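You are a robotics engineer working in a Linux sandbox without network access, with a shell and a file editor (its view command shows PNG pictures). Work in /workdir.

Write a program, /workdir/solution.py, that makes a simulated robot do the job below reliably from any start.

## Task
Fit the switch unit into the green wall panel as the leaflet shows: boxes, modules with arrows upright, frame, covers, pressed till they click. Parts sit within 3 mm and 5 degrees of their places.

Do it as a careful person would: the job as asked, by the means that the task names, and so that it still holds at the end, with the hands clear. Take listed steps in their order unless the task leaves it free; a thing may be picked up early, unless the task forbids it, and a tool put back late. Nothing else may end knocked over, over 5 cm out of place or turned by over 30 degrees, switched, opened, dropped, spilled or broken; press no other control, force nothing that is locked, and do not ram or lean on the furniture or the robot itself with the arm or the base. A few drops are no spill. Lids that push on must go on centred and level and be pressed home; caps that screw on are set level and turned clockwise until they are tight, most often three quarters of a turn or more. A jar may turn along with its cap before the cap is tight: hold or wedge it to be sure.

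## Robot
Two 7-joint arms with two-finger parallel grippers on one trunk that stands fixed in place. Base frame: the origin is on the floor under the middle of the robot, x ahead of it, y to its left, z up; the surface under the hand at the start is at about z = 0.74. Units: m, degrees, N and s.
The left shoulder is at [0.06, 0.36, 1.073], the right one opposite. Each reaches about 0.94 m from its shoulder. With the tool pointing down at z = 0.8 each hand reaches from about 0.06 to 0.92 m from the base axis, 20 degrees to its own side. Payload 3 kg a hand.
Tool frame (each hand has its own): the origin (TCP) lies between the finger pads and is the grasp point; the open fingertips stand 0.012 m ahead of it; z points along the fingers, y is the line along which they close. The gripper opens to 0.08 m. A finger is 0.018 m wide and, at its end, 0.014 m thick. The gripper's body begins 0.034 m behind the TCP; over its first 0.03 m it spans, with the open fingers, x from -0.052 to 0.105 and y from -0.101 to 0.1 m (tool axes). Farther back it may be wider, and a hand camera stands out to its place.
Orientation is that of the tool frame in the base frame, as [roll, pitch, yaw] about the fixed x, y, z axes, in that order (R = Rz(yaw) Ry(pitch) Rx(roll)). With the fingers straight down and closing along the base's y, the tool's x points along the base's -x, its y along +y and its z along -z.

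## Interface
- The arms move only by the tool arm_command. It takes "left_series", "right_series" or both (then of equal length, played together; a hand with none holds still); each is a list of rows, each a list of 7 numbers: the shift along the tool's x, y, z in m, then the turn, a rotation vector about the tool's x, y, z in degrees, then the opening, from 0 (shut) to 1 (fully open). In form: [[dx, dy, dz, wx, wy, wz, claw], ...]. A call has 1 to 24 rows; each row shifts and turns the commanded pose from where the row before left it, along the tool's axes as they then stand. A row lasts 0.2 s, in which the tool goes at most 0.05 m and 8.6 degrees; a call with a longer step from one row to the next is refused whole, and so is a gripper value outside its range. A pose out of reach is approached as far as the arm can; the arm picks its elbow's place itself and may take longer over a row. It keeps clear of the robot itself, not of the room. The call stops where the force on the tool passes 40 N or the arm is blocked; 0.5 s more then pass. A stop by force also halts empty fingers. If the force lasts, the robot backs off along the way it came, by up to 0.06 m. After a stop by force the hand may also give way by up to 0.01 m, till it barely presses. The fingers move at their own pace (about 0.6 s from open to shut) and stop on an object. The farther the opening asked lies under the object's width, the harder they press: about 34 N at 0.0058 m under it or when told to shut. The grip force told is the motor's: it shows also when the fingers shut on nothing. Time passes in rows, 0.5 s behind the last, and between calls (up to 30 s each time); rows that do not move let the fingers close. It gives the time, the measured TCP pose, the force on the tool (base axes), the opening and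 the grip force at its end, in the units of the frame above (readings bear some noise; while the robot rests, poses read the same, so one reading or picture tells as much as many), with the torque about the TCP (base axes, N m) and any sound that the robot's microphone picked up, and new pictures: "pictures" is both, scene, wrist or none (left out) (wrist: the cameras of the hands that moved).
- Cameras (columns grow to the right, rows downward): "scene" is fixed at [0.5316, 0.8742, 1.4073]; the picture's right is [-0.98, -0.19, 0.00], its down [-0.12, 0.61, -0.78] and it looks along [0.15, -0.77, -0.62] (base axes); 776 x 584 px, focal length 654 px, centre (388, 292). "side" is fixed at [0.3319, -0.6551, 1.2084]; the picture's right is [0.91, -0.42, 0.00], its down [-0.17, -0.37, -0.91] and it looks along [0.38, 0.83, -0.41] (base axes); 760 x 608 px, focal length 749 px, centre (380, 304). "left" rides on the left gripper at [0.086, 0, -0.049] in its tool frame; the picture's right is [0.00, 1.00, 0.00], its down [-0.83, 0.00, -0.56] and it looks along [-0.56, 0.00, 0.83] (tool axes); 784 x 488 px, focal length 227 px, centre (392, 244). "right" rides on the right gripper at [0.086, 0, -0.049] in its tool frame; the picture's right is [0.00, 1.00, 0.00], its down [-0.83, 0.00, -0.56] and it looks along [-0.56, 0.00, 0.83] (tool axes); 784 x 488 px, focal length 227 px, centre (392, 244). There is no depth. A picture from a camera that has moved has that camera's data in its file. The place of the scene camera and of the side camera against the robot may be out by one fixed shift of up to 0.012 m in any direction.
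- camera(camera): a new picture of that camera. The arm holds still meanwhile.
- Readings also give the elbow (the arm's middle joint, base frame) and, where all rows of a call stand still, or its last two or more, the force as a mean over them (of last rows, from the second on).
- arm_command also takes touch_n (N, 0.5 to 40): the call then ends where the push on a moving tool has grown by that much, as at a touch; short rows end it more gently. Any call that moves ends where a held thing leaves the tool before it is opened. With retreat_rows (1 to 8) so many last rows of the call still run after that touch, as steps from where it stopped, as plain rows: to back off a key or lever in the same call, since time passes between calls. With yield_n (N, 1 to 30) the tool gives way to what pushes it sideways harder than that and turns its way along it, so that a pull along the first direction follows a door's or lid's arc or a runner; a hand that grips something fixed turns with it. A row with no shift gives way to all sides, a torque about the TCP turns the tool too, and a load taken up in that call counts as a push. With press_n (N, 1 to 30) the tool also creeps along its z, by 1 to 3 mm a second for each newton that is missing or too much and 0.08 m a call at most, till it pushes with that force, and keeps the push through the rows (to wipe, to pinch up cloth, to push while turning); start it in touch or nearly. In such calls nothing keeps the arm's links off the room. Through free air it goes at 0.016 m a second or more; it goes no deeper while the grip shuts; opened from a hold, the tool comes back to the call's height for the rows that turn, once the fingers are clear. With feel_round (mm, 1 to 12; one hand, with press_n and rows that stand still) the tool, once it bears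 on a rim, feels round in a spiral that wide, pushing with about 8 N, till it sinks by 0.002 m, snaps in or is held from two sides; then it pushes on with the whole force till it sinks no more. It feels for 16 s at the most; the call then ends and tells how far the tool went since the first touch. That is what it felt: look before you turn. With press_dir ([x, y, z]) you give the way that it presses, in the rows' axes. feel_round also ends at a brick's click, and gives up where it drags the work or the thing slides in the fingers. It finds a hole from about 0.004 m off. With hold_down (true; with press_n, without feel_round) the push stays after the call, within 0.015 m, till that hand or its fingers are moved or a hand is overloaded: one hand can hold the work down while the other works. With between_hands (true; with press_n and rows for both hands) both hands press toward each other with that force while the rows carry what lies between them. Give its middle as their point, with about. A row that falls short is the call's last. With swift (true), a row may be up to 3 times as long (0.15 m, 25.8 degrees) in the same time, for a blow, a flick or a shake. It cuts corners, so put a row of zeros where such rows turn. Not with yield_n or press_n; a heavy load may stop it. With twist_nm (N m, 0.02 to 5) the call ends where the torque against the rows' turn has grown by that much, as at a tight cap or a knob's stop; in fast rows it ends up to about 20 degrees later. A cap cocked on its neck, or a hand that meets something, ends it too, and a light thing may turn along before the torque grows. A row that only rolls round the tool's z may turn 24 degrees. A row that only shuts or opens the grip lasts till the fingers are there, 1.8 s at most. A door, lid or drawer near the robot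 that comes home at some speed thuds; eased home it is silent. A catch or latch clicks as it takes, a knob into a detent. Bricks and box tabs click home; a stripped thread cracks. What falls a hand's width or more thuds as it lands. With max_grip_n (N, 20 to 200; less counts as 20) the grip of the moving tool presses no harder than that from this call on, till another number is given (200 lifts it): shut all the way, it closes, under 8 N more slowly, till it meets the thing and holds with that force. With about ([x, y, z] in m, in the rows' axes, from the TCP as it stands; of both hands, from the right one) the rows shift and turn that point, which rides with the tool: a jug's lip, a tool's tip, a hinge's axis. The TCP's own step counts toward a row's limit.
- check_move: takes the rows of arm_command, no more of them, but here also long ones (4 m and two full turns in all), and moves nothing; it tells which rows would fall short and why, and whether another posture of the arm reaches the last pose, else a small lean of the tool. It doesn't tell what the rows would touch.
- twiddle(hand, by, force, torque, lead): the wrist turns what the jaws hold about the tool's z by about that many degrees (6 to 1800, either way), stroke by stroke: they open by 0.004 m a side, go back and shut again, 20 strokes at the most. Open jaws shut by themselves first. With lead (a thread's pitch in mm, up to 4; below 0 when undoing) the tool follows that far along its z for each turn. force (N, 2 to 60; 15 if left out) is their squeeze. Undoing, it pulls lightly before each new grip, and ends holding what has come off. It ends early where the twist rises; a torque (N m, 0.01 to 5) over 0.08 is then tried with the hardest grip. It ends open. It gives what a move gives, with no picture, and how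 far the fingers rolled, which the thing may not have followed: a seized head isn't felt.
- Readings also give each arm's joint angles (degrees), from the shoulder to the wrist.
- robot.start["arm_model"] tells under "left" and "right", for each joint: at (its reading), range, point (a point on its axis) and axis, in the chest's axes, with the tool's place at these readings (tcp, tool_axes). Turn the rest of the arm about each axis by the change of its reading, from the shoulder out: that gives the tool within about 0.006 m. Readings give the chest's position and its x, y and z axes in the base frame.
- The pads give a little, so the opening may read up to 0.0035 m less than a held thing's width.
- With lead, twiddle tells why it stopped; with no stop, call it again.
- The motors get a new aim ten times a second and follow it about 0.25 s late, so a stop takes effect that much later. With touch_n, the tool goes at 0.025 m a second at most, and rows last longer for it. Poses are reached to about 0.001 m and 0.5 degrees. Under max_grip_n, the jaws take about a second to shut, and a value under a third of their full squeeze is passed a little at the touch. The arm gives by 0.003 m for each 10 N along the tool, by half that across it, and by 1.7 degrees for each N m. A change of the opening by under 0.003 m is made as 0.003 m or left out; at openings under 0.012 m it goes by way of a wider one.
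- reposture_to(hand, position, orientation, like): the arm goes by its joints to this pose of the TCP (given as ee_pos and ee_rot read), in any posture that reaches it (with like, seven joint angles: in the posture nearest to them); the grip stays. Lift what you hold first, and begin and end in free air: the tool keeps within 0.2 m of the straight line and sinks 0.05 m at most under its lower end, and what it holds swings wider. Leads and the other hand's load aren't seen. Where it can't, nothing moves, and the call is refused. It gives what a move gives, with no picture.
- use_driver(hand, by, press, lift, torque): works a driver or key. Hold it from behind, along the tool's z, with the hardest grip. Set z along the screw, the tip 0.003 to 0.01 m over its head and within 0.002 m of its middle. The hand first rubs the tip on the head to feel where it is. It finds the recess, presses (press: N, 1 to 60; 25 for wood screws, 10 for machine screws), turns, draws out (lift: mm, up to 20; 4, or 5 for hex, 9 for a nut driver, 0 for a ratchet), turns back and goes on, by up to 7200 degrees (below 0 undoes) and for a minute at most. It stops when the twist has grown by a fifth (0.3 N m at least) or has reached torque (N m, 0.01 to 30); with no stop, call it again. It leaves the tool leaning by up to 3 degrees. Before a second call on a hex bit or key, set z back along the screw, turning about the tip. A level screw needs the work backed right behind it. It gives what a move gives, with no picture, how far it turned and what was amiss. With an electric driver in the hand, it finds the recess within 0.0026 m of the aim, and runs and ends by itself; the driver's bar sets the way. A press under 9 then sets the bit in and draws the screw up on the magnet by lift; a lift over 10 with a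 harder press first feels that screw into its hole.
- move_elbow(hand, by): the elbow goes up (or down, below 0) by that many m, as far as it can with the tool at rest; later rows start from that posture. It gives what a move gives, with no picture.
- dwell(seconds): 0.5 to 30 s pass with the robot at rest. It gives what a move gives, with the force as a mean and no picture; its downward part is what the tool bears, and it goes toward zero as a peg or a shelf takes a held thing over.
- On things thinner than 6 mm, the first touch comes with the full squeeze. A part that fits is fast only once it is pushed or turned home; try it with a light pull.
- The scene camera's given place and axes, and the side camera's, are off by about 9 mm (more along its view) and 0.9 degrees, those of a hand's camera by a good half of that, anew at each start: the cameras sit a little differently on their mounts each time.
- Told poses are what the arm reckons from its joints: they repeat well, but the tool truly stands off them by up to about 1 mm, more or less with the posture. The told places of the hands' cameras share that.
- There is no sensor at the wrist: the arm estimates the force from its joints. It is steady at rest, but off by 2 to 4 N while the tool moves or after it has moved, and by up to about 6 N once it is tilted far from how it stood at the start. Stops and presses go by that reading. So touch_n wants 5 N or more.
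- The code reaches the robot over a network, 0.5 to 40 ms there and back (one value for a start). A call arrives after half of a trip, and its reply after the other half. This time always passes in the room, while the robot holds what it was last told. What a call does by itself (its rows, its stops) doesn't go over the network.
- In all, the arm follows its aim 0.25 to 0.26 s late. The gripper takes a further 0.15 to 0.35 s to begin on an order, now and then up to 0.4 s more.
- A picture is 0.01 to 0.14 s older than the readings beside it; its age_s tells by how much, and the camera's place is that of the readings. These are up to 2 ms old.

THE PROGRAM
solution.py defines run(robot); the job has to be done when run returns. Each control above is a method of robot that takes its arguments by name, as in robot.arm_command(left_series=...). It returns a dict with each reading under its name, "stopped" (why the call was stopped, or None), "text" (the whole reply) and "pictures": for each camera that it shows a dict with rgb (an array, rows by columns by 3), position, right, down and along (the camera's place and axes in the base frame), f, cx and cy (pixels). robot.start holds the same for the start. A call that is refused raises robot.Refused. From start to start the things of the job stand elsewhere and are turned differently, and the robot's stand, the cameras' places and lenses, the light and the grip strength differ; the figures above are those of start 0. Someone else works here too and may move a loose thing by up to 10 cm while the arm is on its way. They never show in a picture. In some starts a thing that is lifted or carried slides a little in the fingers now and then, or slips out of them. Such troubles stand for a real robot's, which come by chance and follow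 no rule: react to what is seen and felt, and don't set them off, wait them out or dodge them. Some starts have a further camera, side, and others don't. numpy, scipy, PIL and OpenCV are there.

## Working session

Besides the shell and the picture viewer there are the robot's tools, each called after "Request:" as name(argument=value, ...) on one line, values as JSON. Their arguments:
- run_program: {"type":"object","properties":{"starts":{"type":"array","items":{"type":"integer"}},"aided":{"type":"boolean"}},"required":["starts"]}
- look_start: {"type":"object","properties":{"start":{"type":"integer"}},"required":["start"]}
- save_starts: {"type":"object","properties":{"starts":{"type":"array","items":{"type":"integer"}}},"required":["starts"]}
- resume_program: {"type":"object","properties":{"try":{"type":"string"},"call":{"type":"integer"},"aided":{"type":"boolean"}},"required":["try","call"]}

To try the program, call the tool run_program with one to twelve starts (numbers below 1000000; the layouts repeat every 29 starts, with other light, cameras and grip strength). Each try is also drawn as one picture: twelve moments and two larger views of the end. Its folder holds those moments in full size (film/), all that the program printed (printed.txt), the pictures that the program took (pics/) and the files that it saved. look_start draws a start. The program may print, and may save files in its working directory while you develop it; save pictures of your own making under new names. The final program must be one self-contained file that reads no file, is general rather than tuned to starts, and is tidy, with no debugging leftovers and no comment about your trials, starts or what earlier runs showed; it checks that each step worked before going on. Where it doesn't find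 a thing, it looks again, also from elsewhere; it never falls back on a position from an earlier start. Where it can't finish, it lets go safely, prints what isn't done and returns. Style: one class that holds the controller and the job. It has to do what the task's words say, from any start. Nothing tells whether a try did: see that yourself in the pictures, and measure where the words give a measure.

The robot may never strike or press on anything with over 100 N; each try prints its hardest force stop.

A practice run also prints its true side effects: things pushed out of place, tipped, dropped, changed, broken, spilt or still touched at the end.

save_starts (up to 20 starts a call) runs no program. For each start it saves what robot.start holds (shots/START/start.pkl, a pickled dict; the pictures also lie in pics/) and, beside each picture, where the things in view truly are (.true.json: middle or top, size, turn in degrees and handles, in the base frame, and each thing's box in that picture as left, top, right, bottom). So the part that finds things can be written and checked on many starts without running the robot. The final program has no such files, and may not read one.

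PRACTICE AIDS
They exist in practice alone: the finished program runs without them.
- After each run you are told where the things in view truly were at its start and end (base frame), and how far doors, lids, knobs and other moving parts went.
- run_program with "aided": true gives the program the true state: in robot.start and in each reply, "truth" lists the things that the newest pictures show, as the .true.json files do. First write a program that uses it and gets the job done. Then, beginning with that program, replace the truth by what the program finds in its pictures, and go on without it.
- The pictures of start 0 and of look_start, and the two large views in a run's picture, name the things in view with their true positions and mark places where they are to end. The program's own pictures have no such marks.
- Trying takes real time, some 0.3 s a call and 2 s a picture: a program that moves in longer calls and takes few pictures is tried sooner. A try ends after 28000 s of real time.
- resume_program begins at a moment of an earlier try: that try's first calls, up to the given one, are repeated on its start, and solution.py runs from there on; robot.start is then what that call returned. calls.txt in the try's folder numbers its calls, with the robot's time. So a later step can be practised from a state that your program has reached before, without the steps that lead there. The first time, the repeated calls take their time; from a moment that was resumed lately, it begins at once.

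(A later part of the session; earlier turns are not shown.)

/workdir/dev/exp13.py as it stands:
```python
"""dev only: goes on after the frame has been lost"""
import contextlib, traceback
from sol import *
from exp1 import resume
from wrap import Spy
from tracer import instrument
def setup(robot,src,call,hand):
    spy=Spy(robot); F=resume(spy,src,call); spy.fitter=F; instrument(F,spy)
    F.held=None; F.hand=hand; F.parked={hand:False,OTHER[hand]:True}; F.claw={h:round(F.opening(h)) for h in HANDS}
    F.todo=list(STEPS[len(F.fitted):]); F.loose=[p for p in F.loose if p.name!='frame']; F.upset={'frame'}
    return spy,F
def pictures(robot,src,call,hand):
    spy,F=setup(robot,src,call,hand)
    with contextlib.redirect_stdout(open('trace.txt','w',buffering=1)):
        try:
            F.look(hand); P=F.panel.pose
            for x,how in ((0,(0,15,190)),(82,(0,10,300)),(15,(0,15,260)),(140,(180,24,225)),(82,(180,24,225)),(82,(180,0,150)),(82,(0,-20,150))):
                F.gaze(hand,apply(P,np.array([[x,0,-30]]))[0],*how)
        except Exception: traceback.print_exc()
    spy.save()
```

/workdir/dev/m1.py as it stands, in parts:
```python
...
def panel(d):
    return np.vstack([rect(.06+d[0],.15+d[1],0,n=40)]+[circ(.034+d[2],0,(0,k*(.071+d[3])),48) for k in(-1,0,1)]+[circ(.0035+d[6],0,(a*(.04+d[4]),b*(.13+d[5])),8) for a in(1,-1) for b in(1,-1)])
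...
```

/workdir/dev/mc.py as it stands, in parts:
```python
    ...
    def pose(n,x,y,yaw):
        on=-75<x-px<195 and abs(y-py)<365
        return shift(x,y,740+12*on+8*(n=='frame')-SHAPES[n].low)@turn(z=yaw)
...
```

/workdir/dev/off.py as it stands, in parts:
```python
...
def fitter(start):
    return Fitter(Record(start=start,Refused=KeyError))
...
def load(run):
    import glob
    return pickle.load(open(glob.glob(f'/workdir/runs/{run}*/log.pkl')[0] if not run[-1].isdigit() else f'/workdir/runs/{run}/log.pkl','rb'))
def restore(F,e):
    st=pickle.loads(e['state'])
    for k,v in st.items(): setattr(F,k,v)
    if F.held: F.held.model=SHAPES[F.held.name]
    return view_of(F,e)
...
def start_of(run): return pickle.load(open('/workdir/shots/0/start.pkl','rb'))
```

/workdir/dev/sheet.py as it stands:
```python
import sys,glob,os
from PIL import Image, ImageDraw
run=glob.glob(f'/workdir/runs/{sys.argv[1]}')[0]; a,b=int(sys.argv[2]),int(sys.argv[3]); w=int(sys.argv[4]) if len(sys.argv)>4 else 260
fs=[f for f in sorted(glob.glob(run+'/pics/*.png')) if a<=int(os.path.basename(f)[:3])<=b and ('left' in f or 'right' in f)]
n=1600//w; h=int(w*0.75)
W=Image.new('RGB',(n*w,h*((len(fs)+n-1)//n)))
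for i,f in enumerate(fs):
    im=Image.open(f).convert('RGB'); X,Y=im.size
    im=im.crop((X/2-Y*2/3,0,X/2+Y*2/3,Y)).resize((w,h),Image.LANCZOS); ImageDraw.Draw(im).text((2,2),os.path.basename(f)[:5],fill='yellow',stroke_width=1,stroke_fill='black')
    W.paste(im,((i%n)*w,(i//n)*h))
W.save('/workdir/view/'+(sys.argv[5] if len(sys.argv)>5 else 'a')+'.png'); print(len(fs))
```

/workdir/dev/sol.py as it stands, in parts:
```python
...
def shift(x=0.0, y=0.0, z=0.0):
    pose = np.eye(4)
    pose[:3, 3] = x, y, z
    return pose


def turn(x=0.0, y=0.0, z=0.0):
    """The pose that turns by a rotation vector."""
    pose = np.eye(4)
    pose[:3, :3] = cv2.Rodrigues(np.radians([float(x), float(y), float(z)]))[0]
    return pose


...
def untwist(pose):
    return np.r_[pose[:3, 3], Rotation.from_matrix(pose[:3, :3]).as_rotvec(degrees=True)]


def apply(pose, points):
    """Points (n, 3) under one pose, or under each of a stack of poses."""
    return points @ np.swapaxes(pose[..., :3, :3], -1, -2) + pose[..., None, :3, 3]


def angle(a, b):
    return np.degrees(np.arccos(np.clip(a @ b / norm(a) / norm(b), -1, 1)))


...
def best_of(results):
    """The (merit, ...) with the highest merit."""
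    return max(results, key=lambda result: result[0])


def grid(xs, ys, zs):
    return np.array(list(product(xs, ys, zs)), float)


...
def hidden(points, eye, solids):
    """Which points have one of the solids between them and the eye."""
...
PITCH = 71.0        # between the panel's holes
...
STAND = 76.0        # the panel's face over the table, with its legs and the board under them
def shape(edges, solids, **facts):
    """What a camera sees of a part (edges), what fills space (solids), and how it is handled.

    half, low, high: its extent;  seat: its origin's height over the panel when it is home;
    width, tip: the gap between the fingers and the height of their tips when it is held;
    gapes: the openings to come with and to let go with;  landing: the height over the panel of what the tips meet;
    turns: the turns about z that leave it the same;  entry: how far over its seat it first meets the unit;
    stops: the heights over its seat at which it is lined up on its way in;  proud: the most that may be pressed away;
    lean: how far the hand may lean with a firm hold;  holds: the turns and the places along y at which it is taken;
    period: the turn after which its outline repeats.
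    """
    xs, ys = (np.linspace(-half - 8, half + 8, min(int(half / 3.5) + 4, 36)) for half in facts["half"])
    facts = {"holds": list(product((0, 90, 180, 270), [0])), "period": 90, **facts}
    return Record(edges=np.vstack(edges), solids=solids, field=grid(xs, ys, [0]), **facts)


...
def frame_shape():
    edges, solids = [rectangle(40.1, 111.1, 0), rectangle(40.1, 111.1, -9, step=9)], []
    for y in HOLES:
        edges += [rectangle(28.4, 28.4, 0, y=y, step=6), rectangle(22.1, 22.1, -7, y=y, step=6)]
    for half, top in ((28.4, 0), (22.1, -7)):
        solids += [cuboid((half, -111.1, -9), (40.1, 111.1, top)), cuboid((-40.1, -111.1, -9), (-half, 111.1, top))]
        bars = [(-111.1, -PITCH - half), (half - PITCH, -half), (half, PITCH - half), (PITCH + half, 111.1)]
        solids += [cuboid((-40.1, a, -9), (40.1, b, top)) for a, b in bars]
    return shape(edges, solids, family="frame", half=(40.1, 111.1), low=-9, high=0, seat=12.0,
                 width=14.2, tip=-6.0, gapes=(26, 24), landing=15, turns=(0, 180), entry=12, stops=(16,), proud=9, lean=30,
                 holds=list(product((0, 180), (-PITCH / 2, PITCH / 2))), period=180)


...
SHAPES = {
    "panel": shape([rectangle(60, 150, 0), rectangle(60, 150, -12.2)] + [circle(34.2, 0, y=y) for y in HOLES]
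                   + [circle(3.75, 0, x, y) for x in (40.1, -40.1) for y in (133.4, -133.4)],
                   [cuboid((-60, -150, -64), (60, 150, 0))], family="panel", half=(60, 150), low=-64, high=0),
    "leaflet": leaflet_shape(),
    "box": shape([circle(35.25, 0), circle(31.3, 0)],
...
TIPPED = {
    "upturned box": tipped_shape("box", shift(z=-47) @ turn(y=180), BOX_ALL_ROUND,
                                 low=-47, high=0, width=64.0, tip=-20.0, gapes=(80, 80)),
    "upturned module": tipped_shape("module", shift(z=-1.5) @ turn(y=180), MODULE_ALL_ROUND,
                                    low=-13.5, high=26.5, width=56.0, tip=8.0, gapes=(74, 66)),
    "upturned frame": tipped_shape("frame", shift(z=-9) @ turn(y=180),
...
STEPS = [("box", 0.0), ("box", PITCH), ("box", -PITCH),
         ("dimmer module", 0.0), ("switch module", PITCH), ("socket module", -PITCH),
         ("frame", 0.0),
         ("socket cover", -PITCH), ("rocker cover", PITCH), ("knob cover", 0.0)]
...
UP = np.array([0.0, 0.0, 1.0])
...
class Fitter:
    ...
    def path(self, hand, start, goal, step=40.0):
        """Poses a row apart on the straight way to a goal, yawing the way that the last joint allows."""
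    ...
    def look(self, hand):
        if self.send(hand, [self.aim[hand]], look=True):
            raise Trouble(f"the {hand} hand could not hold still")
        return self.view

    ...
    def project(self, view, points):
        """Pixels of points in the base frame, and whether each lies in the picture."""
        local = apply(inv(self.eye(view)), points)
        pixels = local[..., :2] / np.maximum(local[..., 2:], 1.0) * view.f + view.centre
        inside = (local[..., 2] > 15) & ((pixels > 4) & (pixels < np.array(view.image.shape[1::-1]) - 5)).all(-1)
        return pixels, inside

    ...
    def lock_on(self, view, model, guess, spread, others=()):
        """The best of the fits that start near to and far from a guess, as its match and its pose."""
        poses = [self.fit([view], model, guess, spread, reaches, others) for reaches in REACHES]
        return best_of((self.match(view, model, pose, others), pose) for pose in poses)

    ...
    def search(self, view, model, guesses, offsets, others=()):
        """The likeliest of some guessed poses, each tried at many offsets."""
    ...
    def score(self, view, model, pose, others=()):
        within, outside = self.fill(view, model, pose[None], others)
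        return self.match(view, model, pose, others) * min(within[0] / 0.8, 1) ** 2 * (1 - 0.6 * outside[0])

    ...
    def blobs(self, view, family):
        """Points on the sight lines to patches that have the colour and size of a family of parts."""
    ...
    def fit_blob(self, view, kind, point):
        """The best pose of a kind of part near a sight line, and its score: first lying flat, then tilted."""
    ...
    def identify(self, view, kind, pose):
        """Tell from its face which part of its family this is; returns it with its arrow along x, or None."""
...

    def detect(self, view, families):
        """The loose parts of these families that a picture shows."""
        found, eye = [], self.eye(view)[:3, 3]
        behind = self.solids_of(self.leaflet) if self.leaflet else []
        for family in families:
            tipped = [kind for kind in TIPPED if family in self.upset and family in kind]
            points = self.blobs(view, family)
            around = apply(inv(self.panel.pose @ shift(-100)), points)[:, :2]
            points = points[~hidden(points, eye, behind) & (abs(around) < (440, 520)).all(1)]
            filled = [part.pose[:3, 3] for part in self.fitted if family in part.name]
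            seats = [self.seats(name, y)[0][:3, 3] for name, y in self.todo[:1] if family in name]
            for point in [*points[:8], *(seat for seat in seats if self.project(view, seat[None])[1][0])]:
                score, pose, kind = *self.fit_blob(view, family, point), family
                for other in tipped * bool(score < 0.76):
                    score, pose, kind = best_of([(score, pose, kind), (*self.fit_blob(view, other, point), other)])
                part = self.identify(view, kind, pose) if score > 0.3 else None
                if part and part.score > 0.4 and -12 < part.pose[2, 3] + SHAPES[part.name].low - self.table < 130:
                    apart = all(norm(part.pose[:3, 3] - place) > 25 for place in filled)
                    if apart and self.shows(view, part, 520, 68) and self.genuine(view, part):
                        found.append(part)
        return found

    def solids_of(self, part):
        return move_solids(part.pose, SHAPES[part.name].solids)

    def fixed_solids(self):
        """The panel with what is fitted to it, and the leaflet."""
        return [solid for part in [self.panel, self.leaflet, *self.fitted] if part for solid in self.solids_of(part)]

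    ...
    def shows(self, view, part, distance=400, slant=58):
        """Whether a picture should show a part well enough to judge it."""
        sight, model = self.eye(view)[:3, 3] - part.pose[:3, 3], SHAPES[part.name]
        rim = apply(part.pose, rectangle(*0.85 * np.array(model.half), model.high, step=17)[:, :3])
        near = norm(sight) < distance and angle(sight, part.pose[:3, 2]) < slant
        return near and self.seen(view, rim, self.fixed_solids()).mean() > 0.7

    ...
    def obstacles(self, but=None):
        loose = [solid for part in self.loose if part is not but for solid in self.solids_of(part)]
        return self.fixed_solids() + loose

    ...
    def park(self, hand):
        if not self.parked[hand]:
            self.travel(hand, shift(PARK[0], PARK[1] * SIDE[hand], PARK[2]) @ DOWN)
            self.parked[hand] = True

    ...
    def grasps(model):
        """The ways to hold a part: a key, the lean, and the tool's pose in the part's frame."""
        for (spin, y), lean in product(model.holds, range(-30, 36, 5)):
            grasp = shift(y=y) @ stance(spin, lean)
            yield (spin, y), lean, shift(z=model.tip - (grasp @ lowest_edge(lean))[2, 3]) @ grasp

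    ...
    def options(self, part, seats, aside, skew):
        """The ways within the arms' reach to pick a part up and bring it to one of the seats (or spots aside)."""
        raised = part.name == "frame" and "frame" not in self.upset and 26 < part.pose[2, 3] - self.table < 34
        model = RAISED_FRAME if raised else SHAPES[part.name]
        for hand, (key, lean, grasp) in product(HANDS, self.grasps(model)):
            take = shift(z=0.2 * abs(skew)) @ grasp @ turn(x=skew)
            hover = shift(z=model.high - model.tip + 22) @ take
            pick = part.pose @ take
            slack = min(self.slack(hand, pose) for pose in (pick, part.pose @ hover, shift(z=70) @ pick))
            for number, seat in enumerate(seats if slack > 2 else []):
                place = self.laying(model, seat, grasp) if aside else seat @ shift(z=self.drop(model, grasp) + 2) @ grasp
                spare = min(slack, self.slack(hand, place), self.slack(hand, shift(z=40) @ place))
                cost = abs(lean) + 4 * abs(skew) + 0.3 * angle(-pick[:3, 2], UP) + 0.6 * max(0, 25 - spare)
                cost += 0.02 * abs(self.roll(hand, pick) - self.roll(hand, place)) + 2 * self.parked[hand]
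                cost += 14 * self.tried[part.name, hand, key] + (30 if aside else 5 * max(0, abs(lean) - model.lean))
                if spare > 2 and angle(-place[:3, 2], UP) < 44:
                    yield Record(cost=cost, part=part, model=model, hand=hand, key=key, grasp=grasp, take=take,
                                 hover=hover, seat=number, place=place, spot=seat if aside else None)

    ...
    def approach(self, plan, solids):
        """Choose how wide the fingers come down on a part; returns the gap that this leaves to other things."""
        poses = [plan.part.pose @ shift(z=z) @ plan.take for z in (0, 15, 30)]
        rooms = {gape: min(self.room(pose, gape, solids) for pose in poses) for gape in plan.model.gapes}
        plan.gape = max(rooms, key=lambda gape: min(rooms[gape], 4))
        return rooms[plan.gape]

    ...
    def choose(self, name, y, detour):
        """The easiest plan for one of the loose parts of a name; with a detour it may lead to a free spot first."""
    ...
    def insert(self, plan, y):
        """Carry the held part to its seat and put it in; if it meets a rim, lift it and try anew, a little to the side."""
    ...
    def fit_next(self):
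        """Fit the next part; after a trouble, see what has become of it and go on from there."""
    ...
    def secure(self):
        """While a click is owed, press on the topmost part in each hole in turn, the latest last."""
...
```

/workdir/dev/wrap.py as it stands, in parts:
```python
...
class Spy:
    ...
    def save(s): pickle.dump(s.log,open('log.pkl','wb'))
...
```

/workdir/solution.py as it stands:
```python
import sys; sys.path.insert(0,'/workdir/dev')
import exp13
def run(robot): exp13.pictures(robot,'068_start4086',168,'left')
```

```bash
cd /workdir && cp dev/final_v4.py solution.py; cat runs/069_start4086/trace.txt; python3 dev/sheet.py 069_start4086 0 999 400 a; cat dev/t32.py | head -50; cat dev/show.py | head -40; cat dev/base.py | head -60
```

```text
9
from off import *
L=load(sys.argv[1]); F=fitter(start_of(0)); F.upset={'frame'}; ims=[]
for e in L:
    if e['call'] not in map(int,sys.argv[2:]): continue
    v=restore(F,e); F.held=None; F.table=F.panel.pose[2,3]-STAND
    true=Record(name='frame',pose=shift(748.6,48.5,771.4)@turn(z=-1.8)@turn(y=-2.9))
    m,p=F.lock_on(v,SHAPES['frame'],true.pose,(3,3,3,3,3,3),F.fixed_solids())
    rim=apply(true.pose, rectangle(40.1,111.1,0,step=20)[:, :3]); sight=F.eye(v)[:3,3]-true.pose[:3,3]
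    pts=F.blobs(v,'frame')
    print(e['call'],e['hand'],'score %.2f'%F.score(v,SHAPES['frame'],p),'w/others %.2f'%F.score(v,SHAPES['frame'],p,F.fixed_solids()),'rim %.2f'%F.seen(v,rim,F.fixed_solids()).mean(),'slant %.0f'%angle(sight,UP),'blobs',pts[:8,:2].round().astype(int).tolist())
    ims.append(cv2.resize(draw(F,v,[true],1),None,fx=.6,fy=.6,interpolation=cv2.INTER_AREA))
while len(ims)%3: ims.append(ims[0]*0)
cv2.imwrite('/workdir/view/a.png',np.vstack([np.hstack(ims[i:i+3]) for i in range(0,len(ims),3)]))
import sys; sys.path.insert(0,'/workdir/dev')
from mos import *
import pickle,glob
run=sys.argv[1]; L=pickle.load(open(glob.glob(f'runs/{run}*')[0]+'/log.pkl','rb'))
print([(i,l['tag']) for i,l in enumerate(L)])
ims=[]
for i in sys.argv[3:]:
    im=L[int(i)]['pic']['rgb'][...,::-1].copy()
    if im.shape[1]==784: im=im[100:460,150:634].copy()
    cv2.putText(im,f"{i} {L[int(i)]['tag']}",(5,20),0,.6,(0,255,255),2); ims.append(im)
mosaic(ims,int(sys.argv[2]),'view/a.png')
import numpy as np, os, sys, pickle, time
from scipy.spatial.transform import Rotation as Rot
DOWN=np.diag([-1.,1,-1])
def Rz(a): return Rot.from_euler('z',a,degrees=True).as_matrix()
def Ry(a): return Rot.from_euler('y',a,degrees=True).as_matrix()
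def Rx(a): return Rot.from_euler('x',a,degrees=True).as_matrix()
CAMP=np.array([.086,0,-.049]); CAMA=np.array([-.5628,0,.8266])
class C:
    def __init__(s,r):
        s.r=r; s.last=r.start; s.claw={h:min(1,r.start[h+'_opening']/.08) for h in('left','right')}; s.log=[]; s.cmd={h:s.pose(h) for h in('left','right')}
    def pose(s,h): return np.array(s.last[h+'_ee_pos']),Rot.from_euler('xyz',s.last[h+'_ee_rot'],degrees=True).as_matrix()
    def say(s,h,tag=''):
        L=s.last
        extra=[l for l in L['text'].split('\n') if not l.startswith(('time','left','right','chest'))]
        print(tag,h,'t',L['time'],L[h+'_ee_pos'],L[h+'_ee_rot'],'F',L[h+'_force'],'M',L[h+'_moment'],'op',L[h+'_opening'],'gf',L[h+'_grip_force'],(L['stopped'] or '')[:50],[e[:200] for e in extra if not e.startswith('stopped')])
    def rows(s,h,rows,**k):
        s.last=s.r.arm_command(**{h+'_series':rows},**k)
        p,R=s.cmd[h]
        for r in rows: p=p+R@r[:3]; R=R@Rot.from_rotvec(r[3:6],degrees=True).as_matrix()
        s.cmd[h]=(s.pose(h)[0],R) if s.last['stopped'] else (p,R)
        return s.last
    def go(s,h,p,R,step=.035,**k):
        p0,R0=s.cmd[h]; p=np.array(p,float)
        w=Rot.from_matrix(R0.T@R).as_rotvec()
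        n=int(max(1,np.ceil(np.linalg.norm(p-p0)/step),np.ceil(np.degrees(np.linalg.norm(w))/8)))
        rows=[];Rc=R0
        for i in range(n):
            rows.append([*(Rc.T@(p-p0)/n),*np.degrees(w/n),s.claw[h]]); Rc=Rc@Rot.from_rotvec(w/n).as_matrix()
        for i in range(0,n,24):
            s.rows(h,rows[i:i+24],**k)
        s.say(h,'go '+str(p.round(4)))
    def grip(s,h,w,**k):
        s.claw[h]=w/.08; s.rows(h,[[0]*6+[s.claw[h]]]*2,**k); s.say(h,'grip %.3f'%w)
    def shot(s,h,tag=''):
        r=s.r.camera(camera=h); s.log.append(dict(tag=tag,hand=h,pic=r['pictures'][h],truth=r.get('truth'),read={k:v for k,v in s.last.items() if k not in('pictures','truth')})); return r
    def look(s,h,target,R,d,tag=''):
        s.go(h,np.array(target)-R@(CAMP+CAMA*d),R); s.shot(h,tag)
    def truth(s,name=''):
        r=s.r.camera(camera='scene')
        T=[t for t in r['truth'] if name in t['name']]
        for t in T: print('   TRUE',t['name'],t['centre'],t['yaw'],t['tilt'],t['foot_top_z'])
        return T
    def save(s): pickle.dump(s.log,open('log.pkl','wb'))

    def push(s,h,fmax=32):
        for i in range(14):
            p,R=s.cmd[h]; s.rows(h,[[*(R.T@[0,0,-.002]),0,0,0,s.claw[h]]]); s.say(h,'  push')
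            if 'heard' in s.last['text'] or s.last[h+'_force'][2]>fmax or s.last['stopped']: break
```

View /workdir/view/a.png

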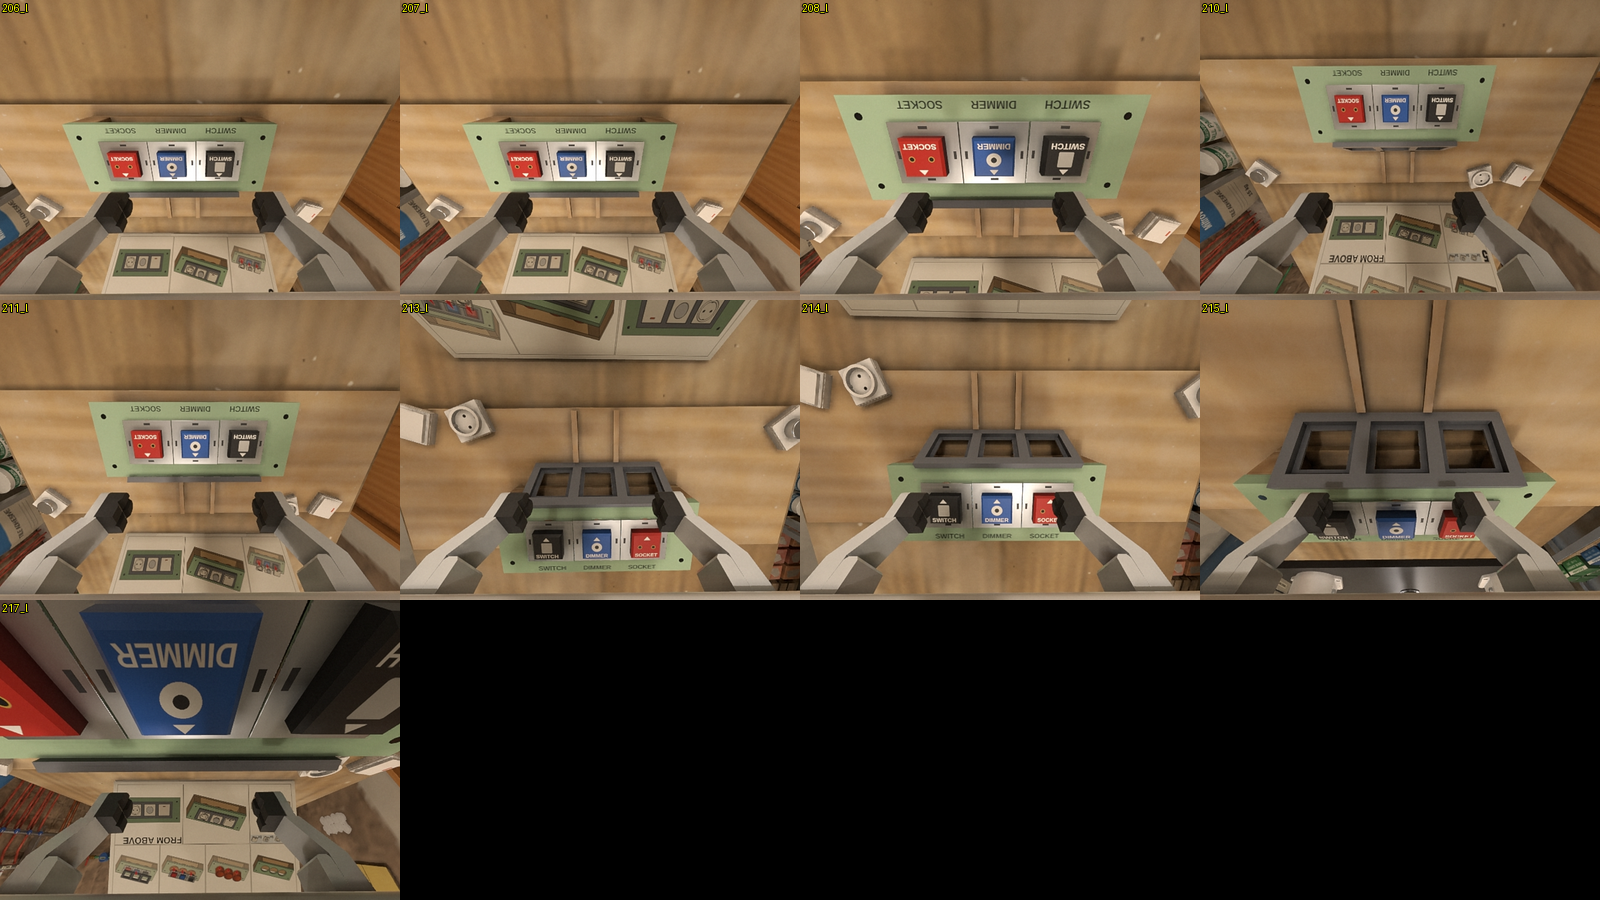

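```bash
cd /workdir && cat dev/off.py; cat dev/ed.py; cat dev/build.py; cat > dev/t33.py <<'EOF'
from off import *
import time
L=load('069_start4086'); F=fitter(start_of(0)); F.upset={'frame'}; ims=[]
for e in L:
    v=restore(F,e); F.held=None; F.table=F.panel.pose[2,3]-STAND
    t=[t for t in e['truth'] or [] if 'frame' in t['name']]
    g=shift(684,47,791)@turn(y=58)
    m,p=F.lock_on(v,SHAPES['frame'],g,(5,5,5,5,5,5),F.fixed_solids())
    part=Record(name='frame',pose=p)
    print(e['call'],'m %.2f score %.2f'%(m,F.score(v,SHAPES['frame'],p)),untwist(inv(F.panel.pose)@p).round(1),'shows',F.shows(v,part,520,68),F.shows(v,part),'blobs',F.blobs(v,'frame')[:8,:2].round().astype(int).tolist(), t and (t[0]['tilt'],t[0]['foot_top_z']))
EOF
cd dev && python3 t33.py
```

```text
import sys,pickle,json,time; sys.path.insert(0,'/workdir/dev')
import build
import numpy as np, cv2
from sol import *
np.set_printoptions(precision=2,suppress=True,linewidth=170)
NAMES={'grey triple frame':'frame','orange cavity box':'box','black switch module':'switch module','blue dimmer module':'dimmer module','red socket module':'socket module','green wall panel':'panel'}
def fitter(start):
    return Fitter(Record(start=start,Refused=KeyError))
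def view_of(F,e):
    F.reply=e['read']; return F.keep_view(e['hand'],e['pic'])
def truths(T):
    out=[]
    for t in T or []:
        n=NAMES.get(t['name'],t['name'])
        out.append(Record(name=n,c=1000*np.array(t['centre']),yaw=wrap(t.get('yaw',0)+90),tilt=t.get('tilt',0),z=1000*np.array(t.get('foot_top_z',[0,0]))))
    return out
def middle(p):
    m=SHAPES[p.name]; return apply(p.pose,np.array([[0,0,(m.low+m.high)/2]]))[0]
def draw(F,view,parts,scale=2,crop=None):
    im=(np.exp(view.image)-40).clip(0,255).astype(np.uint8)[...,::-1]
    im=cv2.resize(im,None,fx=scale,fy=scale,interpolation=cv2.INTER_CUBIC)
    for p in parts:
        e=F.visible_edges(view,SHAPES[p.name],p.pose,[s for q in parts if q is not p for s in F.solids_of(q)])
        if len(e):
            for u in F.project(view,apply(p.pose,e[:,:3]))[0]:
                cv2.circle(im,tuple(np.round(((u+.5)*scale-.5)*8).astype(int).tolist()),8,(255,0,255),-1,cv2.LINE_AA,3)
    if crop: im=im[crop[1]*scale:crop[3]*scale,crop[0]*scale:crop[2]*scale]
    return im
def load(run):
    import glob
    return pickle.load(open(glob.glob(f'/workdir/runs/{run}*/log.pkl')[0] if not run[-1].isdigit() else f'/workdir/runs/{run}/log.pkl','rb'))
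def restore(F,e):
    st=pickle.loads(e['state'])
    for k,v in st.items(): setattr(F,k,v)
    if F.held: F.held.model=SHAPES[F.held.name]
    return view_of(F,e)
def draw_status(F,view,model,pose,others=(),scale=1.25):
    im=(np.exp(view.image)-40).clip(0,255).astype(np.uint8)[...,::-1]
    im=cv2.resize(im,None,fx=scale,fy=scale,interpolation=cv2.INTER_CUBIC)
    e=F.visible_edges(view,model,pose,others)
    _,way,w=F.trace(view,e,pose,2)
    for u,a,b in zip(F.project(view,apply(pose,e[:,:3]))[0],way,w):
        c=(0,0,255) if b<0.5 else (0,255,0) if abs(a)<0.7 else (255,0,0)
        cv2.circle(im,tuple(np.round(((u+.5)*scale-.5)*8).astype(int).tolist()),12,c,-1,cv2.LINE_AA,3)
    return im
def start_of(run): return pickle.load(open('/workdir/shots/0/start.pkl','rb'))
def sub(f,a,b):
    f='/workdir/src/'+f
    import glob; f=glob.glob(f+'*')[0]
    s=open(f).read(); assert s.count(a)==1,(f,s.count(a),a); open(f,'w').write(s.replace(a,b))
import glob,sys
src=''.join(open(f).read() for f in sorted(glob.glob('/workdir/src/[0-9]*.py')))
open('/workdir/dev/sol.py','w').write(src)
1 m 0.00 score 0.20 [ 85.4  -2.7 -25.9  -0.4  60.   -1.7] shows False False blobs [[624, 125], [624, 17], [885, 98], [747, 341], [471, 422]] (60, [0.752, 0.826])
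2 m 0.00 score 0.49 [ 84.7  -2.7 -24.    0.3  58.8   0.5] shows False False blobs [[614, 145], [854, 40], [614, 22], [581, -65]] (60, [0.752, 0.826])
3 m 0.76 score 0.58 [ 84.3  -3.  -24.3   0.3  60.8   0. ] shows False False blobs [[605, 132], [602, -33], [884, 144], [515, 432], [767, 339], [764, 249], [752, -267], [554, -333]] (60, [0.752, 0.826])
4 m 0.97 score 0.38 [ 85.6  -2.7 -23.1   0.1  57.5  -0. ] shows False False blobs [[882, 150], [750, -270], [612, 132], [612, -36], [759, 333], [867, -90], [870, 12], [498, 420]] (60, [0.752, 0.826])
6 m 0.91 score 0.84 [ 84.7  -2.9 -25.4   0.1  59.8  -0.2] shows True True blobs [[904, 222], [775, 333], [553, 138], [676, 117], [898, -84], [763, -267], [553, 27], [778, 246]] (60, [0.752, 0.826])
7 m 0.85 score 0.77 [ 84.7  -3.  -25.    0.2  59.9  -0.2] shows True True blobs [[759, -266], [771, 334], [567, 118], [777, 247], [675, -35], [564, 28], [678, 124], [654, -338]] (60, [0.752, 0.826])
8 m 0.89 score 0.87 [ 84.4  -3.1 -24.9   0.1  59.9  -0.2] shows True True blobs [[651, -49], [654, 140], [534, 5]] (60, [0.752, 0.826])
10 m 0.97 score 0.12 [ 84.9  -2.7 -24.6   0.2  59.3  -0.1] shows False False blobs [[639, 126], [654, -27]] (60, [0.752, 0.826])
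```

```bash
cd /workdir && cat > dev/t34.py <<'EOF'
from off import *
import time
L=load('069_start4086'); F=fitter(start_of(0)); F.upset={'frame'}
e=[e for e in L if e['call']==8][0]; v=restore(F,e); F.held=None; F.table=F.panel.pose[2,3]-STAND; F.todo=STEPS[6:]
F.parked={'left':False,'right':True}
def pose(tilt,side=0,y=0,floor=-64):
    t=np.radians(tilt)
    # back face touches the panel's edge, lower back edge on the floor
    d=-floor/np.sin(t); low=np.array([60+d*np.cos(t),floor]); along=np.array([-np.cos(t),np.sin(t)]); n=np.array([np.sin(t),np.cos(t)])
    m=low+40*along+9*n
    return F.panel.pose@turn(z=side)@shift(m[0],y,m[1])@turn(y=tilt)
for tilt,floor in ((60,-64),(54,-64),(45,-56),(52,-56),(65,-56),(72,-64),(80,-64)):
  for side in (0,180):
    part=Record(name='frame',pose=pose(tilt,side,-3,floor),score=.8); F.loose=[p for p in F.loose if p.name!='frame']+[part]
    t=time.time()
    try:
        F.todo=list(STEPS[6:]); p=F.choose('frame',0.0,True)
        print(tilt,side,untwist(inv(F.panel.pose)@part.pose)[:3].round(),p.hand,p.key,'lean %.0f'%angle(-p.grasp[:3,2],UP),'hand tilt %.0f'%angle(-(part.pose@p.take)[:3,2],UP),'cost %.0f'%p.cost,'aside' if p.spot is not None else '',p.gape,'gap %.1f'%F.approach(p,F.obstacles(but=part)),'%.0fs'%(time.time()-t))
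    except Trouble as x: print(tilt,side,x,'%.0fs'%(time.time()-t))
EOF
cd dev && python3 t34.py
```

```text
60 0 [ 85.  -3. -25.] left (180, 35.5) lean 35 hand tilt 25 cost 79  26 gap 16.5 1s
60 180 [-85.   3. -25.] left (0, 35.5) lean 0 hand tilt 60 cost 19  26 gap 8.5 0s
54 0 [ 90.  -3. -26.] left (0, 35.5) lean 30 hand tilt 24 cost 49  26 gap 18.0 0s
54 180 [-90.   3. -26.] left (0, -35.5) lean 0 hand tilt 54 cost 16  26 gap 14.8 0s
45 0 [ 94.  -3. -21.] left (0, 35.5) lean 25 hand tilt 20 cost 33  26 gap 22.7 0s
45 180 [-94.   3. -21.] left (0, -35.5) lean 0 hand tilt 45 cost 14  26 gap 23.5 0s
52 0 [ 86.  -3. -19.] left (0, 35.5) lean 30 hand tilt 22 cost 41  26 gap 20.4 0s
52 180 [-86.   3. -19.] left (0, -35.5) lean 0 hand tilt 52 cost 16  26 gap 15.9 0s
65 0 [ 77.  -3. -16.] left (180, 35.5) lean 35 hand tilt 31 cost 111  26 gap 11.4 1s
65 180 [-77.   3. -16.] left (0, -35.5) lean 0 hand tilt 65 cost 22  26 gap 8.1 0s
72 0 there is no way to take the frame 1s
72 180 [-77.   3. -23.] left (0, -35.5) lean 15 hand tilt 57 cost 32  26 gap 9.6 0s
80 0 there is no way to take the frame 1s
80 180 [-73.   3. -23.] left (0, -35.5) lean 20 hand tilt 60 cost 44  26 gap 6.5 0s
```

```bash
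cd /workdir && cp -r src src_bak8 && grep -ln "def detect" src/*.py; grep -ln "def grasps" src/*.py; grep -ln "def shape" src/*.py; grep -n "def frame_shape\|def tipped_shape" src/*.py; python3 - <<'EOF'
import sys; sys.path.insert(0,'/workdir/dev')
import glob
def sub(a,b):
    hits=[f for f in sorted(glob.glob('/workdir/src/[0-9]*.py')) if a in open(f).read()]
    assert len(hits)==1,(hits,a); s=open(hits[0]).read(); assert s.count(a)==1; open(hits[0],'w').write(s.replace(a,b))
sub('''    def detect(self, view, families):
        """The loose parts of these families that a picture shows."""
        found, eye = [], self.eye(view)[:3, 3]
        behind = self.solids_of(self.leaflet) if self.leaflet else []
        for family in families:
            tipped = [kind for kind in TIPPED if family in self.upset and family in kind]
            points = self.blobs(view, family)
            around = apply(inv(self.panel.pose @ shift(-100)), points)[:, :2]
            points = points[~hidden(points, eye, behind) & (abs(around) < (440, 520)).all(1)]
            filled = [part.pose[:3, 3] for part in self.fitted if family in part.name]
            seats = [self.seats(name, y)[0][:3, 3] for name, y in self.todo[:1] if family in name]
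            for point in [*points[:8], *(seat for seat in seats if self.project(view, seat[None])[1][0])]:
                score, pose, kind = *self.fit_blob(view, family, point), family
                for other in tipped * bool(score < 0.76):
                    score, pose, kind = best_of([(score, pose, kind), (*self.fit_blob(view, other, point), other)])
                part = self.identify(view, kind, pose) if score > 0.3 else None
''','''    def propped(self, view, kind):
        """The poses, with their scores, of a frame that leans steeply on one of the panel's long sides."""
        model, others = SHAPES[kind], self.fixed_solids()
        for side in (0, 180):
            rim = self.panel.pose @ turn(z=side) @ shift(SHAPES["panel"].half[0])
            guesses = [rim @ turn(y=tilt) @ shift(32, 0, -model.low) @ turn(z=spin)
                       for tilt, spin in product(range(35, 86, 5), (0, -6, 6))]
            guesses = [guess for guess in guesses if self.shows(view, Record(name=kind, pose=guess), 520, 68)]
            if guesses:
                rough = self.search(view, model, guesses, grid(range(-18, 19, 3), range(-120, 121, 4), [0]), others)
                pose = self.lock_on(view, model, rough, (8, 8, 5, 8, 8, 8), others)[1]
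                yield self.score(view, model, pose), pose, kind

    def candidates(self, view, family):
        """What may be a part of a family in a picture: its score, its pose and how it lies."""
        tipped = [kind for kind in TIPPED if family in self.upset and family in kind]
        behind = self.solids_of(self.leaflet) if self.leaflet else []
        points = self.blobs(view, family)
        around = apply(inv(self.panel.pose @ shift(-100)), points)[:, :2]
        points = points[~hidden(points, self.eye(view)[:3, 3], behind) & (abs(around) < (440, 520)).all(1)]
        seats = [self.seats(name, y)[0][:3, 3] for name, y in self.todo[:1] if family in name]
        for point in [*points[:8], *(seat for seat in seats if self.project(view, seat[None])[1][0])]:
            best = *self.fit_blob(view, family, point), family
            for kind in tipped * bool(best[0] < 0.76):
                best = best_of([best, (*self.fit_blob(view, kind, point), kind)])
            yield best
        if family == "frame" and family in self.upset:
            yield from self.propped(view, family)

    def detect(self, view, families):
        """The loose parts of these families that a picture shows."""
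        found = []
        for family in families:
            filled = [part.pose[:3, 3] for part in self.fitted if family in part.name]
            for score, pose, kind in self.candidates(view, family):
                part = self.identify(view, kind, pose) if score > 0.3 else None
''')
sub('''    def propped(self, view, kind):
        """The poses, with their scores, of a frame that leans steeply on one of the panel's long sides."""
        model, others = SHAPES[kind], self.fixed_solids()
''','''    def propped(self, view):
        """The best pose, with its score, of a frame that leans steeply on each of the panel's long sides."""
        model, others = SHAPES["frame"], self.fixed_solids()
''')
sub('Record(name=kind, pose=guess), 520, 68)]','Record(name="frame", pose=guess), 520, 68)]')
sub('yield self.score(view, model, pose), pose, kind\n','yield self.score(view, model, pose), pose, "frame"\n')
sub('yield from self.propped(view, family)','yield from self.propped(view)')
sub('''        for (spin, y), lean in product(model.holds, range(-30, 36, 5)):''','''        for (spin, y), lean in product(model.holds, model.leans):''')
sub('''    lean: how far the hand may lean with a firm hold;  holds: the turns and the places along y at which it is taken;
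    period: the turn after which its outline repeats.
''','''    leans: how the hand may lean on it;  lean: how far with a firm hold;
    holds: the turns and the places along y at which it is taken;  period: the turn after which its outline repeats.
''')
sub('''    facts = {"holds": list(product((0, 90, 180, 270), [0])), "period": 90, **facts}''','''    facts = {"holds": list(product((0, 90, 180, 270), [0])), "leans": range(-30, 36, 5), "period": 90, **facts}''')
sub('''holds=list(product((0, 180), (-PITCH / 2, PITCH / 2))), period=180)''','''holds=list(product((0, 180), (-PITCH / 2, PITCH / 2))), leans=range(-30, 61, 5), period=180)''')
sub('''                if spare > 2 and angle(-place[:3, 2], UP) < 44:''','''                if spare > 2 and max(angle(-pose[:3, 2], UP) for pose in (pick, place)) < 44:''')
EOF
cat > dev/t35.py <<'EOF'
from off import *
import time
L=load(sys.argv[1]); F=fitter(start_of(0)); F.upset={'frame'}
for e in L:
    if sys.argv[2:] and e['call'] not in map(int,sys.argv[2:]): continue
    v=restore(F,e); F.held=None; F.table=F.panel.pose[2,3]-STAND; F.todo=STEPS[6:]; t=time.time()
    P=list(F.propped(v)); t1=time.time()-t; t=time.time()
    D=F.detect(v,['frame'])
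    print(e['call'],'propped',[('%.2f'%s,untwist(inv(F.panel.pose)@p).round().tolist()) for s,p,k in P],'%.1fs'%t1,'\n    detect',[(p.name,'%.2f'%p.score,untwist(inv(F.panel.pose)@p.pose).round().tolist()) for p in D],'%.0fs'%(time.time()-t))
EOF
cd dev && python3 t34.py && python3 t35.py 069_start4086
```

```text
src/3_vision.py
src/5_plan.py
src/1_head.py
src/1_head.py:184:def frame_shape():
src/1_head.py:228:def tipped_shape(family, own, edges, **facts):
60 0 [ 85.  -3. -25.] left (180, 35.5) lean 40 hand tilt 20 cost 77 aside 26 gap 17.5 2s
60 180 [-85.   3. -25.] left (0, -35.5) lean 20 hand tilt 40 cost 32  26 gap 17.4 0s
54 0 [ 90.  -3. -26.] left (0, 35.5) lean 30 hand tilt 24 cost 49  26 gap 18.0 0s
54 180 [-90.   3. -26.] left (0, -35.5) lean 15 hand tilt 39 cost 27  26 gap 22.1 0s
45 0 [ 94.  -3. -21.] left (0, 35.5) lean 25 hand tilt 20 cost 33  26 gap 22.7 0s
45 180 [-94.   3. -21.] left (0, -35.5) lean 5 hand tilt 40 cost 17  26 gap 24.2 0s
52 0 [ 86.  -3. -19.] left (0, 35.5) lean 30 hand tilt 22 cost 41  26 gap 20.4 0s
52 180 [-86.   3. -19.] left (0, -35.5) lean 10 hand tilt 42 cost 23  26 gap 17.3 0s
65 0 [ 77.  -3. -16.] left (180, 35.5) lean 45 hand tilt 20 cost 81 aside 26 gap 12.8 2s
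65 180 [-77.   3. -16.] left (0, -35.5) lean 25 hand tilt 40 cost 37  26 gap 10.6 0s
72 0 [ 77.  -3. -23.] left (180, 35.5) lean 50 hand tilt 22 cost 90 aside 26 gap 12.3 2s
72 180 [-77.   3. -23.] left (0, -35.5) lean 30 hand tilt 42 cost 43  26 gap 10.7 0s
80 0 [ 73.  -3. -23.] left (180, 35.5) lean 60 hand tilt 20 cost 98 aside 26 gap 8.3 2s
80 180 [-73.   3. -23.] left (180, -35.5) lean 55 hand tilt 25 cost 95 aside 26 gap 8.1 7s
1 propped [('0.00', [-74.0, -2.0, -15.0, -115.0, 0.0, 138.0])] 1.9s 
    detect [] 26s
2 propped [('0.00', [-94.0, -15.0, 1.0, -49.0, 0.0, 173.0])] 1.0s 
    detect [] 24s
3 propped [('0.04', [112.0, 0.0, -54.0, -2.0, 43.0, -3.0]), ('0.00', [-83.0, -77.0, -38.0, -101.0, -9.0, 141.0])] 1.5s 
    detect [] 33s
4 propped [('0.00', [-98.0, -71.0, -14.0, -58.0, -1.0, 170.0])] 1.3s 
    detect [] 32s
6 propped [('0.84', [85.0, -3.0, -25.0, 0.0, 60.0, -0.0])] 1.9s 
    detect [('frame', '0.84', [85.0, -3.0, -25.0, 0.0, 60.0, -0.0])] 32s
7 propped [('0.77', [85.0, -3.0, -25.0, 0.0, 60.0, -0.0])] 1.8s 
    detect [('frame', '0.77', [85.0, -3.0, -25.0, 0.0, 60.0, -0.0])] 39s
8 propped [('0.87', [84.0, -3.0, -25.0, 0.0, 60.0, -0.0])] 2.0s 
    detect [('frame', '0.87', [84.0, -3.0, -25.0, 0.0, 60.0, -0.0])] 18s
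10 propped [] 0.0s 
    detect [] 12s
```

```bash
cd /workdir && cat >> dev/exp13.py <<'EOF'
def go_on(robot,src,call,hand,upto=10):
    spy,F=setup(robot,src,call,hand)
    for p in F.fitted: p.hole=PITCH*round(apply(inv(F.panel.pose),p.pose[None,:3,3])[0,1]/PITCH)
    with contextlib.redirect_stdout(open('trace.txt','w',buffering=1)):
        try:
            F.look(hand)
            while F.todo and len(F.fitted)<upto: F.fit_next(); F.secure(); print('OWED',F.owed)
            F.park(F.hand)
        except Exception: traceback.print_exc(file=__import__('sys').stdout)
    spy.save()
EOF
cat > solution.py <<'EOF'
import sys; sys.path.insert(0,'/workdir/dev')
import exp13
def run(robot): exp13.go_on(robot,'068_start4086',168,'left')
EOF
```

```text
(no output)
```

Request:
resume_program(try="067_start4086", call=178, aided=true)

```text
start 4086: the program ran to its end; ended at 674 s after 153 calls; force stops 0; side effects: none; picture: runs/070_start4086/film.png
truly, at the start (base frame, m): grey triple frame middle [0.75, 0.05, 0.764], turned -90.0 degrees; orange cavity box middle [0.575, 0.267, 0.775], turned -90.0 degrees; orange cavity box middle [0.575, 0.37, 0.775], turned -90.0 degrees; orange cavity box middle [0.68, 0.267, 0.775], turned -90.0 degrees; black switch module middle [0.477, -0.278, 0.76], turned -95.0 degrees; rocker cover middle [0.774, 0.352, 0.761], turned 162.0 degrees; blue dimmer module middle [0.73, -0.161, 0.772], turned 2.0 degrees; knob cover middle [0.762, -0.285, 0.764], turned 41.0 degrees; red socket module middle [0.527, -0.175, 0.772], turned -98.0 degrees; socket cover middle [0.778, 0.259, 0.761], turned -160.0 degrees; green wall panel middle [0.6, 0.05, 0.784], turned -90.0 degrees; switch kit board middle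 [0.66, 0.05, 0.75], turned -90.0 degrees
truly, at the end (base frame, m): grey triple frame middle [0.6, 0.049, 0.824], turned -90.0 degrees; black switch module middle [0.599, 0.12, 0.811], turned -91.0 degrees; rocker cover middle [0.599, 0.12, 0.83], turned -91.0 degrees; blue dimmer module middle [0.599, 0.049, 0.811], turned -90.0 degrees; knob cover middle [0.599, 0.049, 0.834], turned 89.0 degrees; red socket module middle [0.599, -0.022, 0.811], turned -90.0 degrees; socket cover middle [0.599, -0.022, 0.831], turned 90.0 degrees
truly, parts that move: white mailer front wall turns from 90 (shut) to 0 (open) degrees: 0 at the start, 0 to 0 on the way, 0 at the end; white mailer left front ear turns from 90 (shut) to 0 (open) degrees: -0 at the start, -0 to -0 on the way, -0 at the end; white mailer right front ear turns from 90 (shut) to 0 (open) degrees: -0 at the start, -0 to -0 on the way, -0 at the end
```

```bash
cd /workdir && cp dev/final_v4.py solution.py; cut -c1-220 runs/070_start4086/trace.txt | head -60; python3 dev/sheet.py 070_start4086 0 999 265 a
```

```text
[4 350s] survey ('left', ['frame'], 0, 250) ['socket cover 0.79 778,259,764 y109 t0', 'knob cover 0.75 762,-286,763 y41 t1', 'rocker cover 0.71 775,352,764 y-108 t1', 'frame 0.70 684,47,791 y-0 t60']
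[4 350s] PLAN frame 0.0 left (180, 35.5) lean 40 cost 77 gape 26 spot
[6 384s]  confirm True frame 1.03 684.23 47.11 790.88 yaw -0.1 tilt 59.6
[8 386s]    feel miss 0.3 -0.24 -0.11 -0.04 F [ 1.6 -0.1  0.4]
[10 388s]  fetched op 13.5
      call 11 t 390.8 | stopped in row 6 (left hand): the held thing left the tool; the commanded pose is now the measured one []
Trying again: the left hand was stopped: stopped in row 6 (left hand): the held thing left the tool; the commanded pose is now the measured one.
[17 433s]   seat frame None
[20 472s] survey ('left', ['frame'], 0, 250) ['frame 0.88 712,61,770 y171 t2', 'socket cover 0.79 778,259,764 y109 t0', 'knob cover 0.75 762,-286,763 y41 t1', 'rocker cover 0.71 775,352,764 y-108 t1']
[20 472s] PLAN frame 0.0 left (0, -35.5) lean 5 cost 8 gape 26 
[22 506s]  confirm True frame 1.09 711.54 61.80 769.79 yaw 171.3 tilt 2.2
[24 508s]    feel miss 0.5 0.21 0.48 -0.11 F [ 1.3 -1.5  0.4]
[26 510s]  fetched op 13.5
[27 512s]    held m0.43 in tool -0.27 36.46 12.42 | on panel -0.81 -0.39 34.18 16.10 0.43 -176.63 | panel m0.64 598.93 47.99 816.01 -0.16 -0.16 -0.24
[28 516s]    held m0.54 in tool 2.58 36.22 7.81 | on panel 4.14 -0.94 31.19 1.83 -1.02 179.21 | panel m0.73 598.83 48.80 816.34 -0.11 -0.15 -0.18
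[29 519s]    held m0.70 in tool 1.55 35.73 9.90 | on panel -1.56 0.23 26.73 -1.33 -1.43 178.46 | panel m0.70 599.16 48.65 816.37 -0.12 -0.20 -0.12
[30 521s]    held m0.89 in tool 0.65 35.54 10.65 | on panel -1.14 0.87 26.87 0.74 -0.40 179.79 | panel m0.74 598.99 48.29 816.85 -0.14 -0.32 -0.17
[32 522s]    feel miss 0.4 -0.17 0.24 0.22 F [ 0.4 -0.6 -0.6]
[34 525s]   seat frame ('0.18 0.03 -0.24 0.00 -0.07 0.19', 0.92)
OWED 0
[34 525s] PLAN socket cover -71.0 left (270, 0) lean 0 cost 2 gape 70 
[37 534s]  confirm True socket cover 1.01 778.48 258.73 764.23 yaw 109.5 tilt 0.3
[39 537s]    feel miss 0.7 0.22 -0.40 -0.53 F [ 0.5 -1.5  1.2]
[41 540s]  fetched op 54.1
[42 544s]    held m0.75 in tool 0.18 -0.03 3.76 | on panel 0.06 -70.83 44.87 0.18 -0.03 0.56 | panel m0.67 600.00 48.53 816.11 0.03 -0.04 -0.69
[43 546s]    held m0.75 in tool 0.17 -0.02 3.79 | on panel 0.78 -71.54 32.87 -0.37 -0.07 -0.42 | panel m0.69 599.47 48.50 815.98 0.04 -0.03 -0.19
[48 550s]    feel miss 0.5 0.16 -0.39 0.17 F [ 1.1 -0.3 -0.2]
[49 551s]    held m0.77 in tool 0.09 -0.04 3.81 | on panel 0.44 -71.36 27.36 -0.25 -0.08 0.05 | panel m0.67 599.69 48.36 816.02 0.07 -0.03 -0.20
[54 555s]    feel miss 1.1 -0.27 0.71 0.75 F [ 1.1 -0.9  0.1]
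[56 558s]   seat socket cover ('-0.39 -0.47 1.40 -0.19 0.07 0.22', 0.87)
      call 59 t 561.9 | stopped in row 3 (left hand): the force on the tool changed by as much as was asked; the commanded pose now li []
[59 562s]    feel miss 14.1 0.16 -0.12 14.14 F [0.4 0.2 0.1]
      call 63 t 564.8 |  ['heard: snap']
[63 565s]    push 0 F [-5.6  4.4 17.8] z 853.1
[64 566s]   seat socket cover ('-0.23 -0.06 0.33 -0.08 -0.01 0.19', 0.84)
OWED 0
[64 566s] PLAN rocker cover 71.0 left (0, 0) lean 0 cost 3 gape 70 
[66 571s]  confirm True rocker cover 0.99 774.11 351.53 763.31 yaw -108.6 tilt 0.5
[68 574s]    feel miss 0.5 0.09 -0.47 0.19 F [-0.1 -1.1  0.8]
[70 577s]  fetched op 54.300000000000004
[71 581s]    held m0.71 in tool -0.21 -0.04 4.65 | on panel -0.17 71.11 45.37 -0.00 -0.45 -0.39 | panel m0.77 599.33 48.54 816.09 -0.01 0.05 -0.26
[72 583s]    held m0.74 in tool -0.21 -0.07 4.63 | on panel -0.21 71.32 32.86 -0.14 -0.07 0.46 | panel m0.78 599.43 48.40 816.20 0.01 0.10 -0.25
[77 587s]    feel miss 0.8 0.06 -0.27 -0.74 F [ 1.4 -1.7  0.2]
[78 588s]    held m0.77 in tool -0.25 -0.08 4.65 | on panel 0.22 71.07 26.54 0.18 0.07 -0.09 | panel m0.78 599.40 48.22 816.02 0.07 0.07 -0.22
[83 592s]    feel miss 0.4 -0.11 0.01 0.35 F [ 0.4 -1.4  0.9]
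[85 595s]   seat rocker cover ('-0.15 0.55 0.68 -0.07 -0.35 -0.38', 0.79)
      call 88 t 598.9 | stopped in row 3 (left hand): the force on the tool changed by as much as was asked; the commanded pose now li []
[88 599s]    feel miss 13.0 0.42 0.00 12.99 F [-0.1 -0.7  1.2]
      call 93 t 602.5 |  ['heard: snap']
[93 602s]    push 0 F [-7.4  2.9 21.6] z 850.2
[94 604s]   seat rocker cover ('0.18 0.54 -0.52 0.24 0.19 -0.40', 0.76)
OWED 0
[94 604s] PLAN knob cover 0.0 right (0, 0) lean 0 cost 3 gape 70 
[97 612s]  confirm True knob cover 0.91 761.75 -285.60 763.35 yaw 41.1 tilt 1.5
[99 615s]    feel miss 0.9 -0.22 -0.71 -0.55 F [-1.1  1.2  0. ]
[101 618s]  fetched op 54.1
[102 622s]    held m0.84 in tool -0.47 0.09 4.73 | on panel 0.84 0.34 44.32 -0.53 0.56 89.98 | panel m0.84 599.25 48.39 815.65 -0.03 -0.10 -0.10
[103 623s]    held m0.85 in tool -0.40 0.18 4.72 | on panel 0.88 0.30 32.99 0.21 0.26 90.57 | panel m0.85 599.12 48.03 815.19 -0.05 -0.15 -0.11
[108 627s]    feel miss 0.6 -0.51 0.36 -0.00 F [0.3 2.1 1.9]
[109 628s]    held m0.82 in tool -0.33 -0.03 4.67 | on panel -0.02 -0.20 27.05 -0.42 -0.37 89.54 | panel m0.86 599.17 48.29 815.48 -0.01 -0.17 -0.11
39
```

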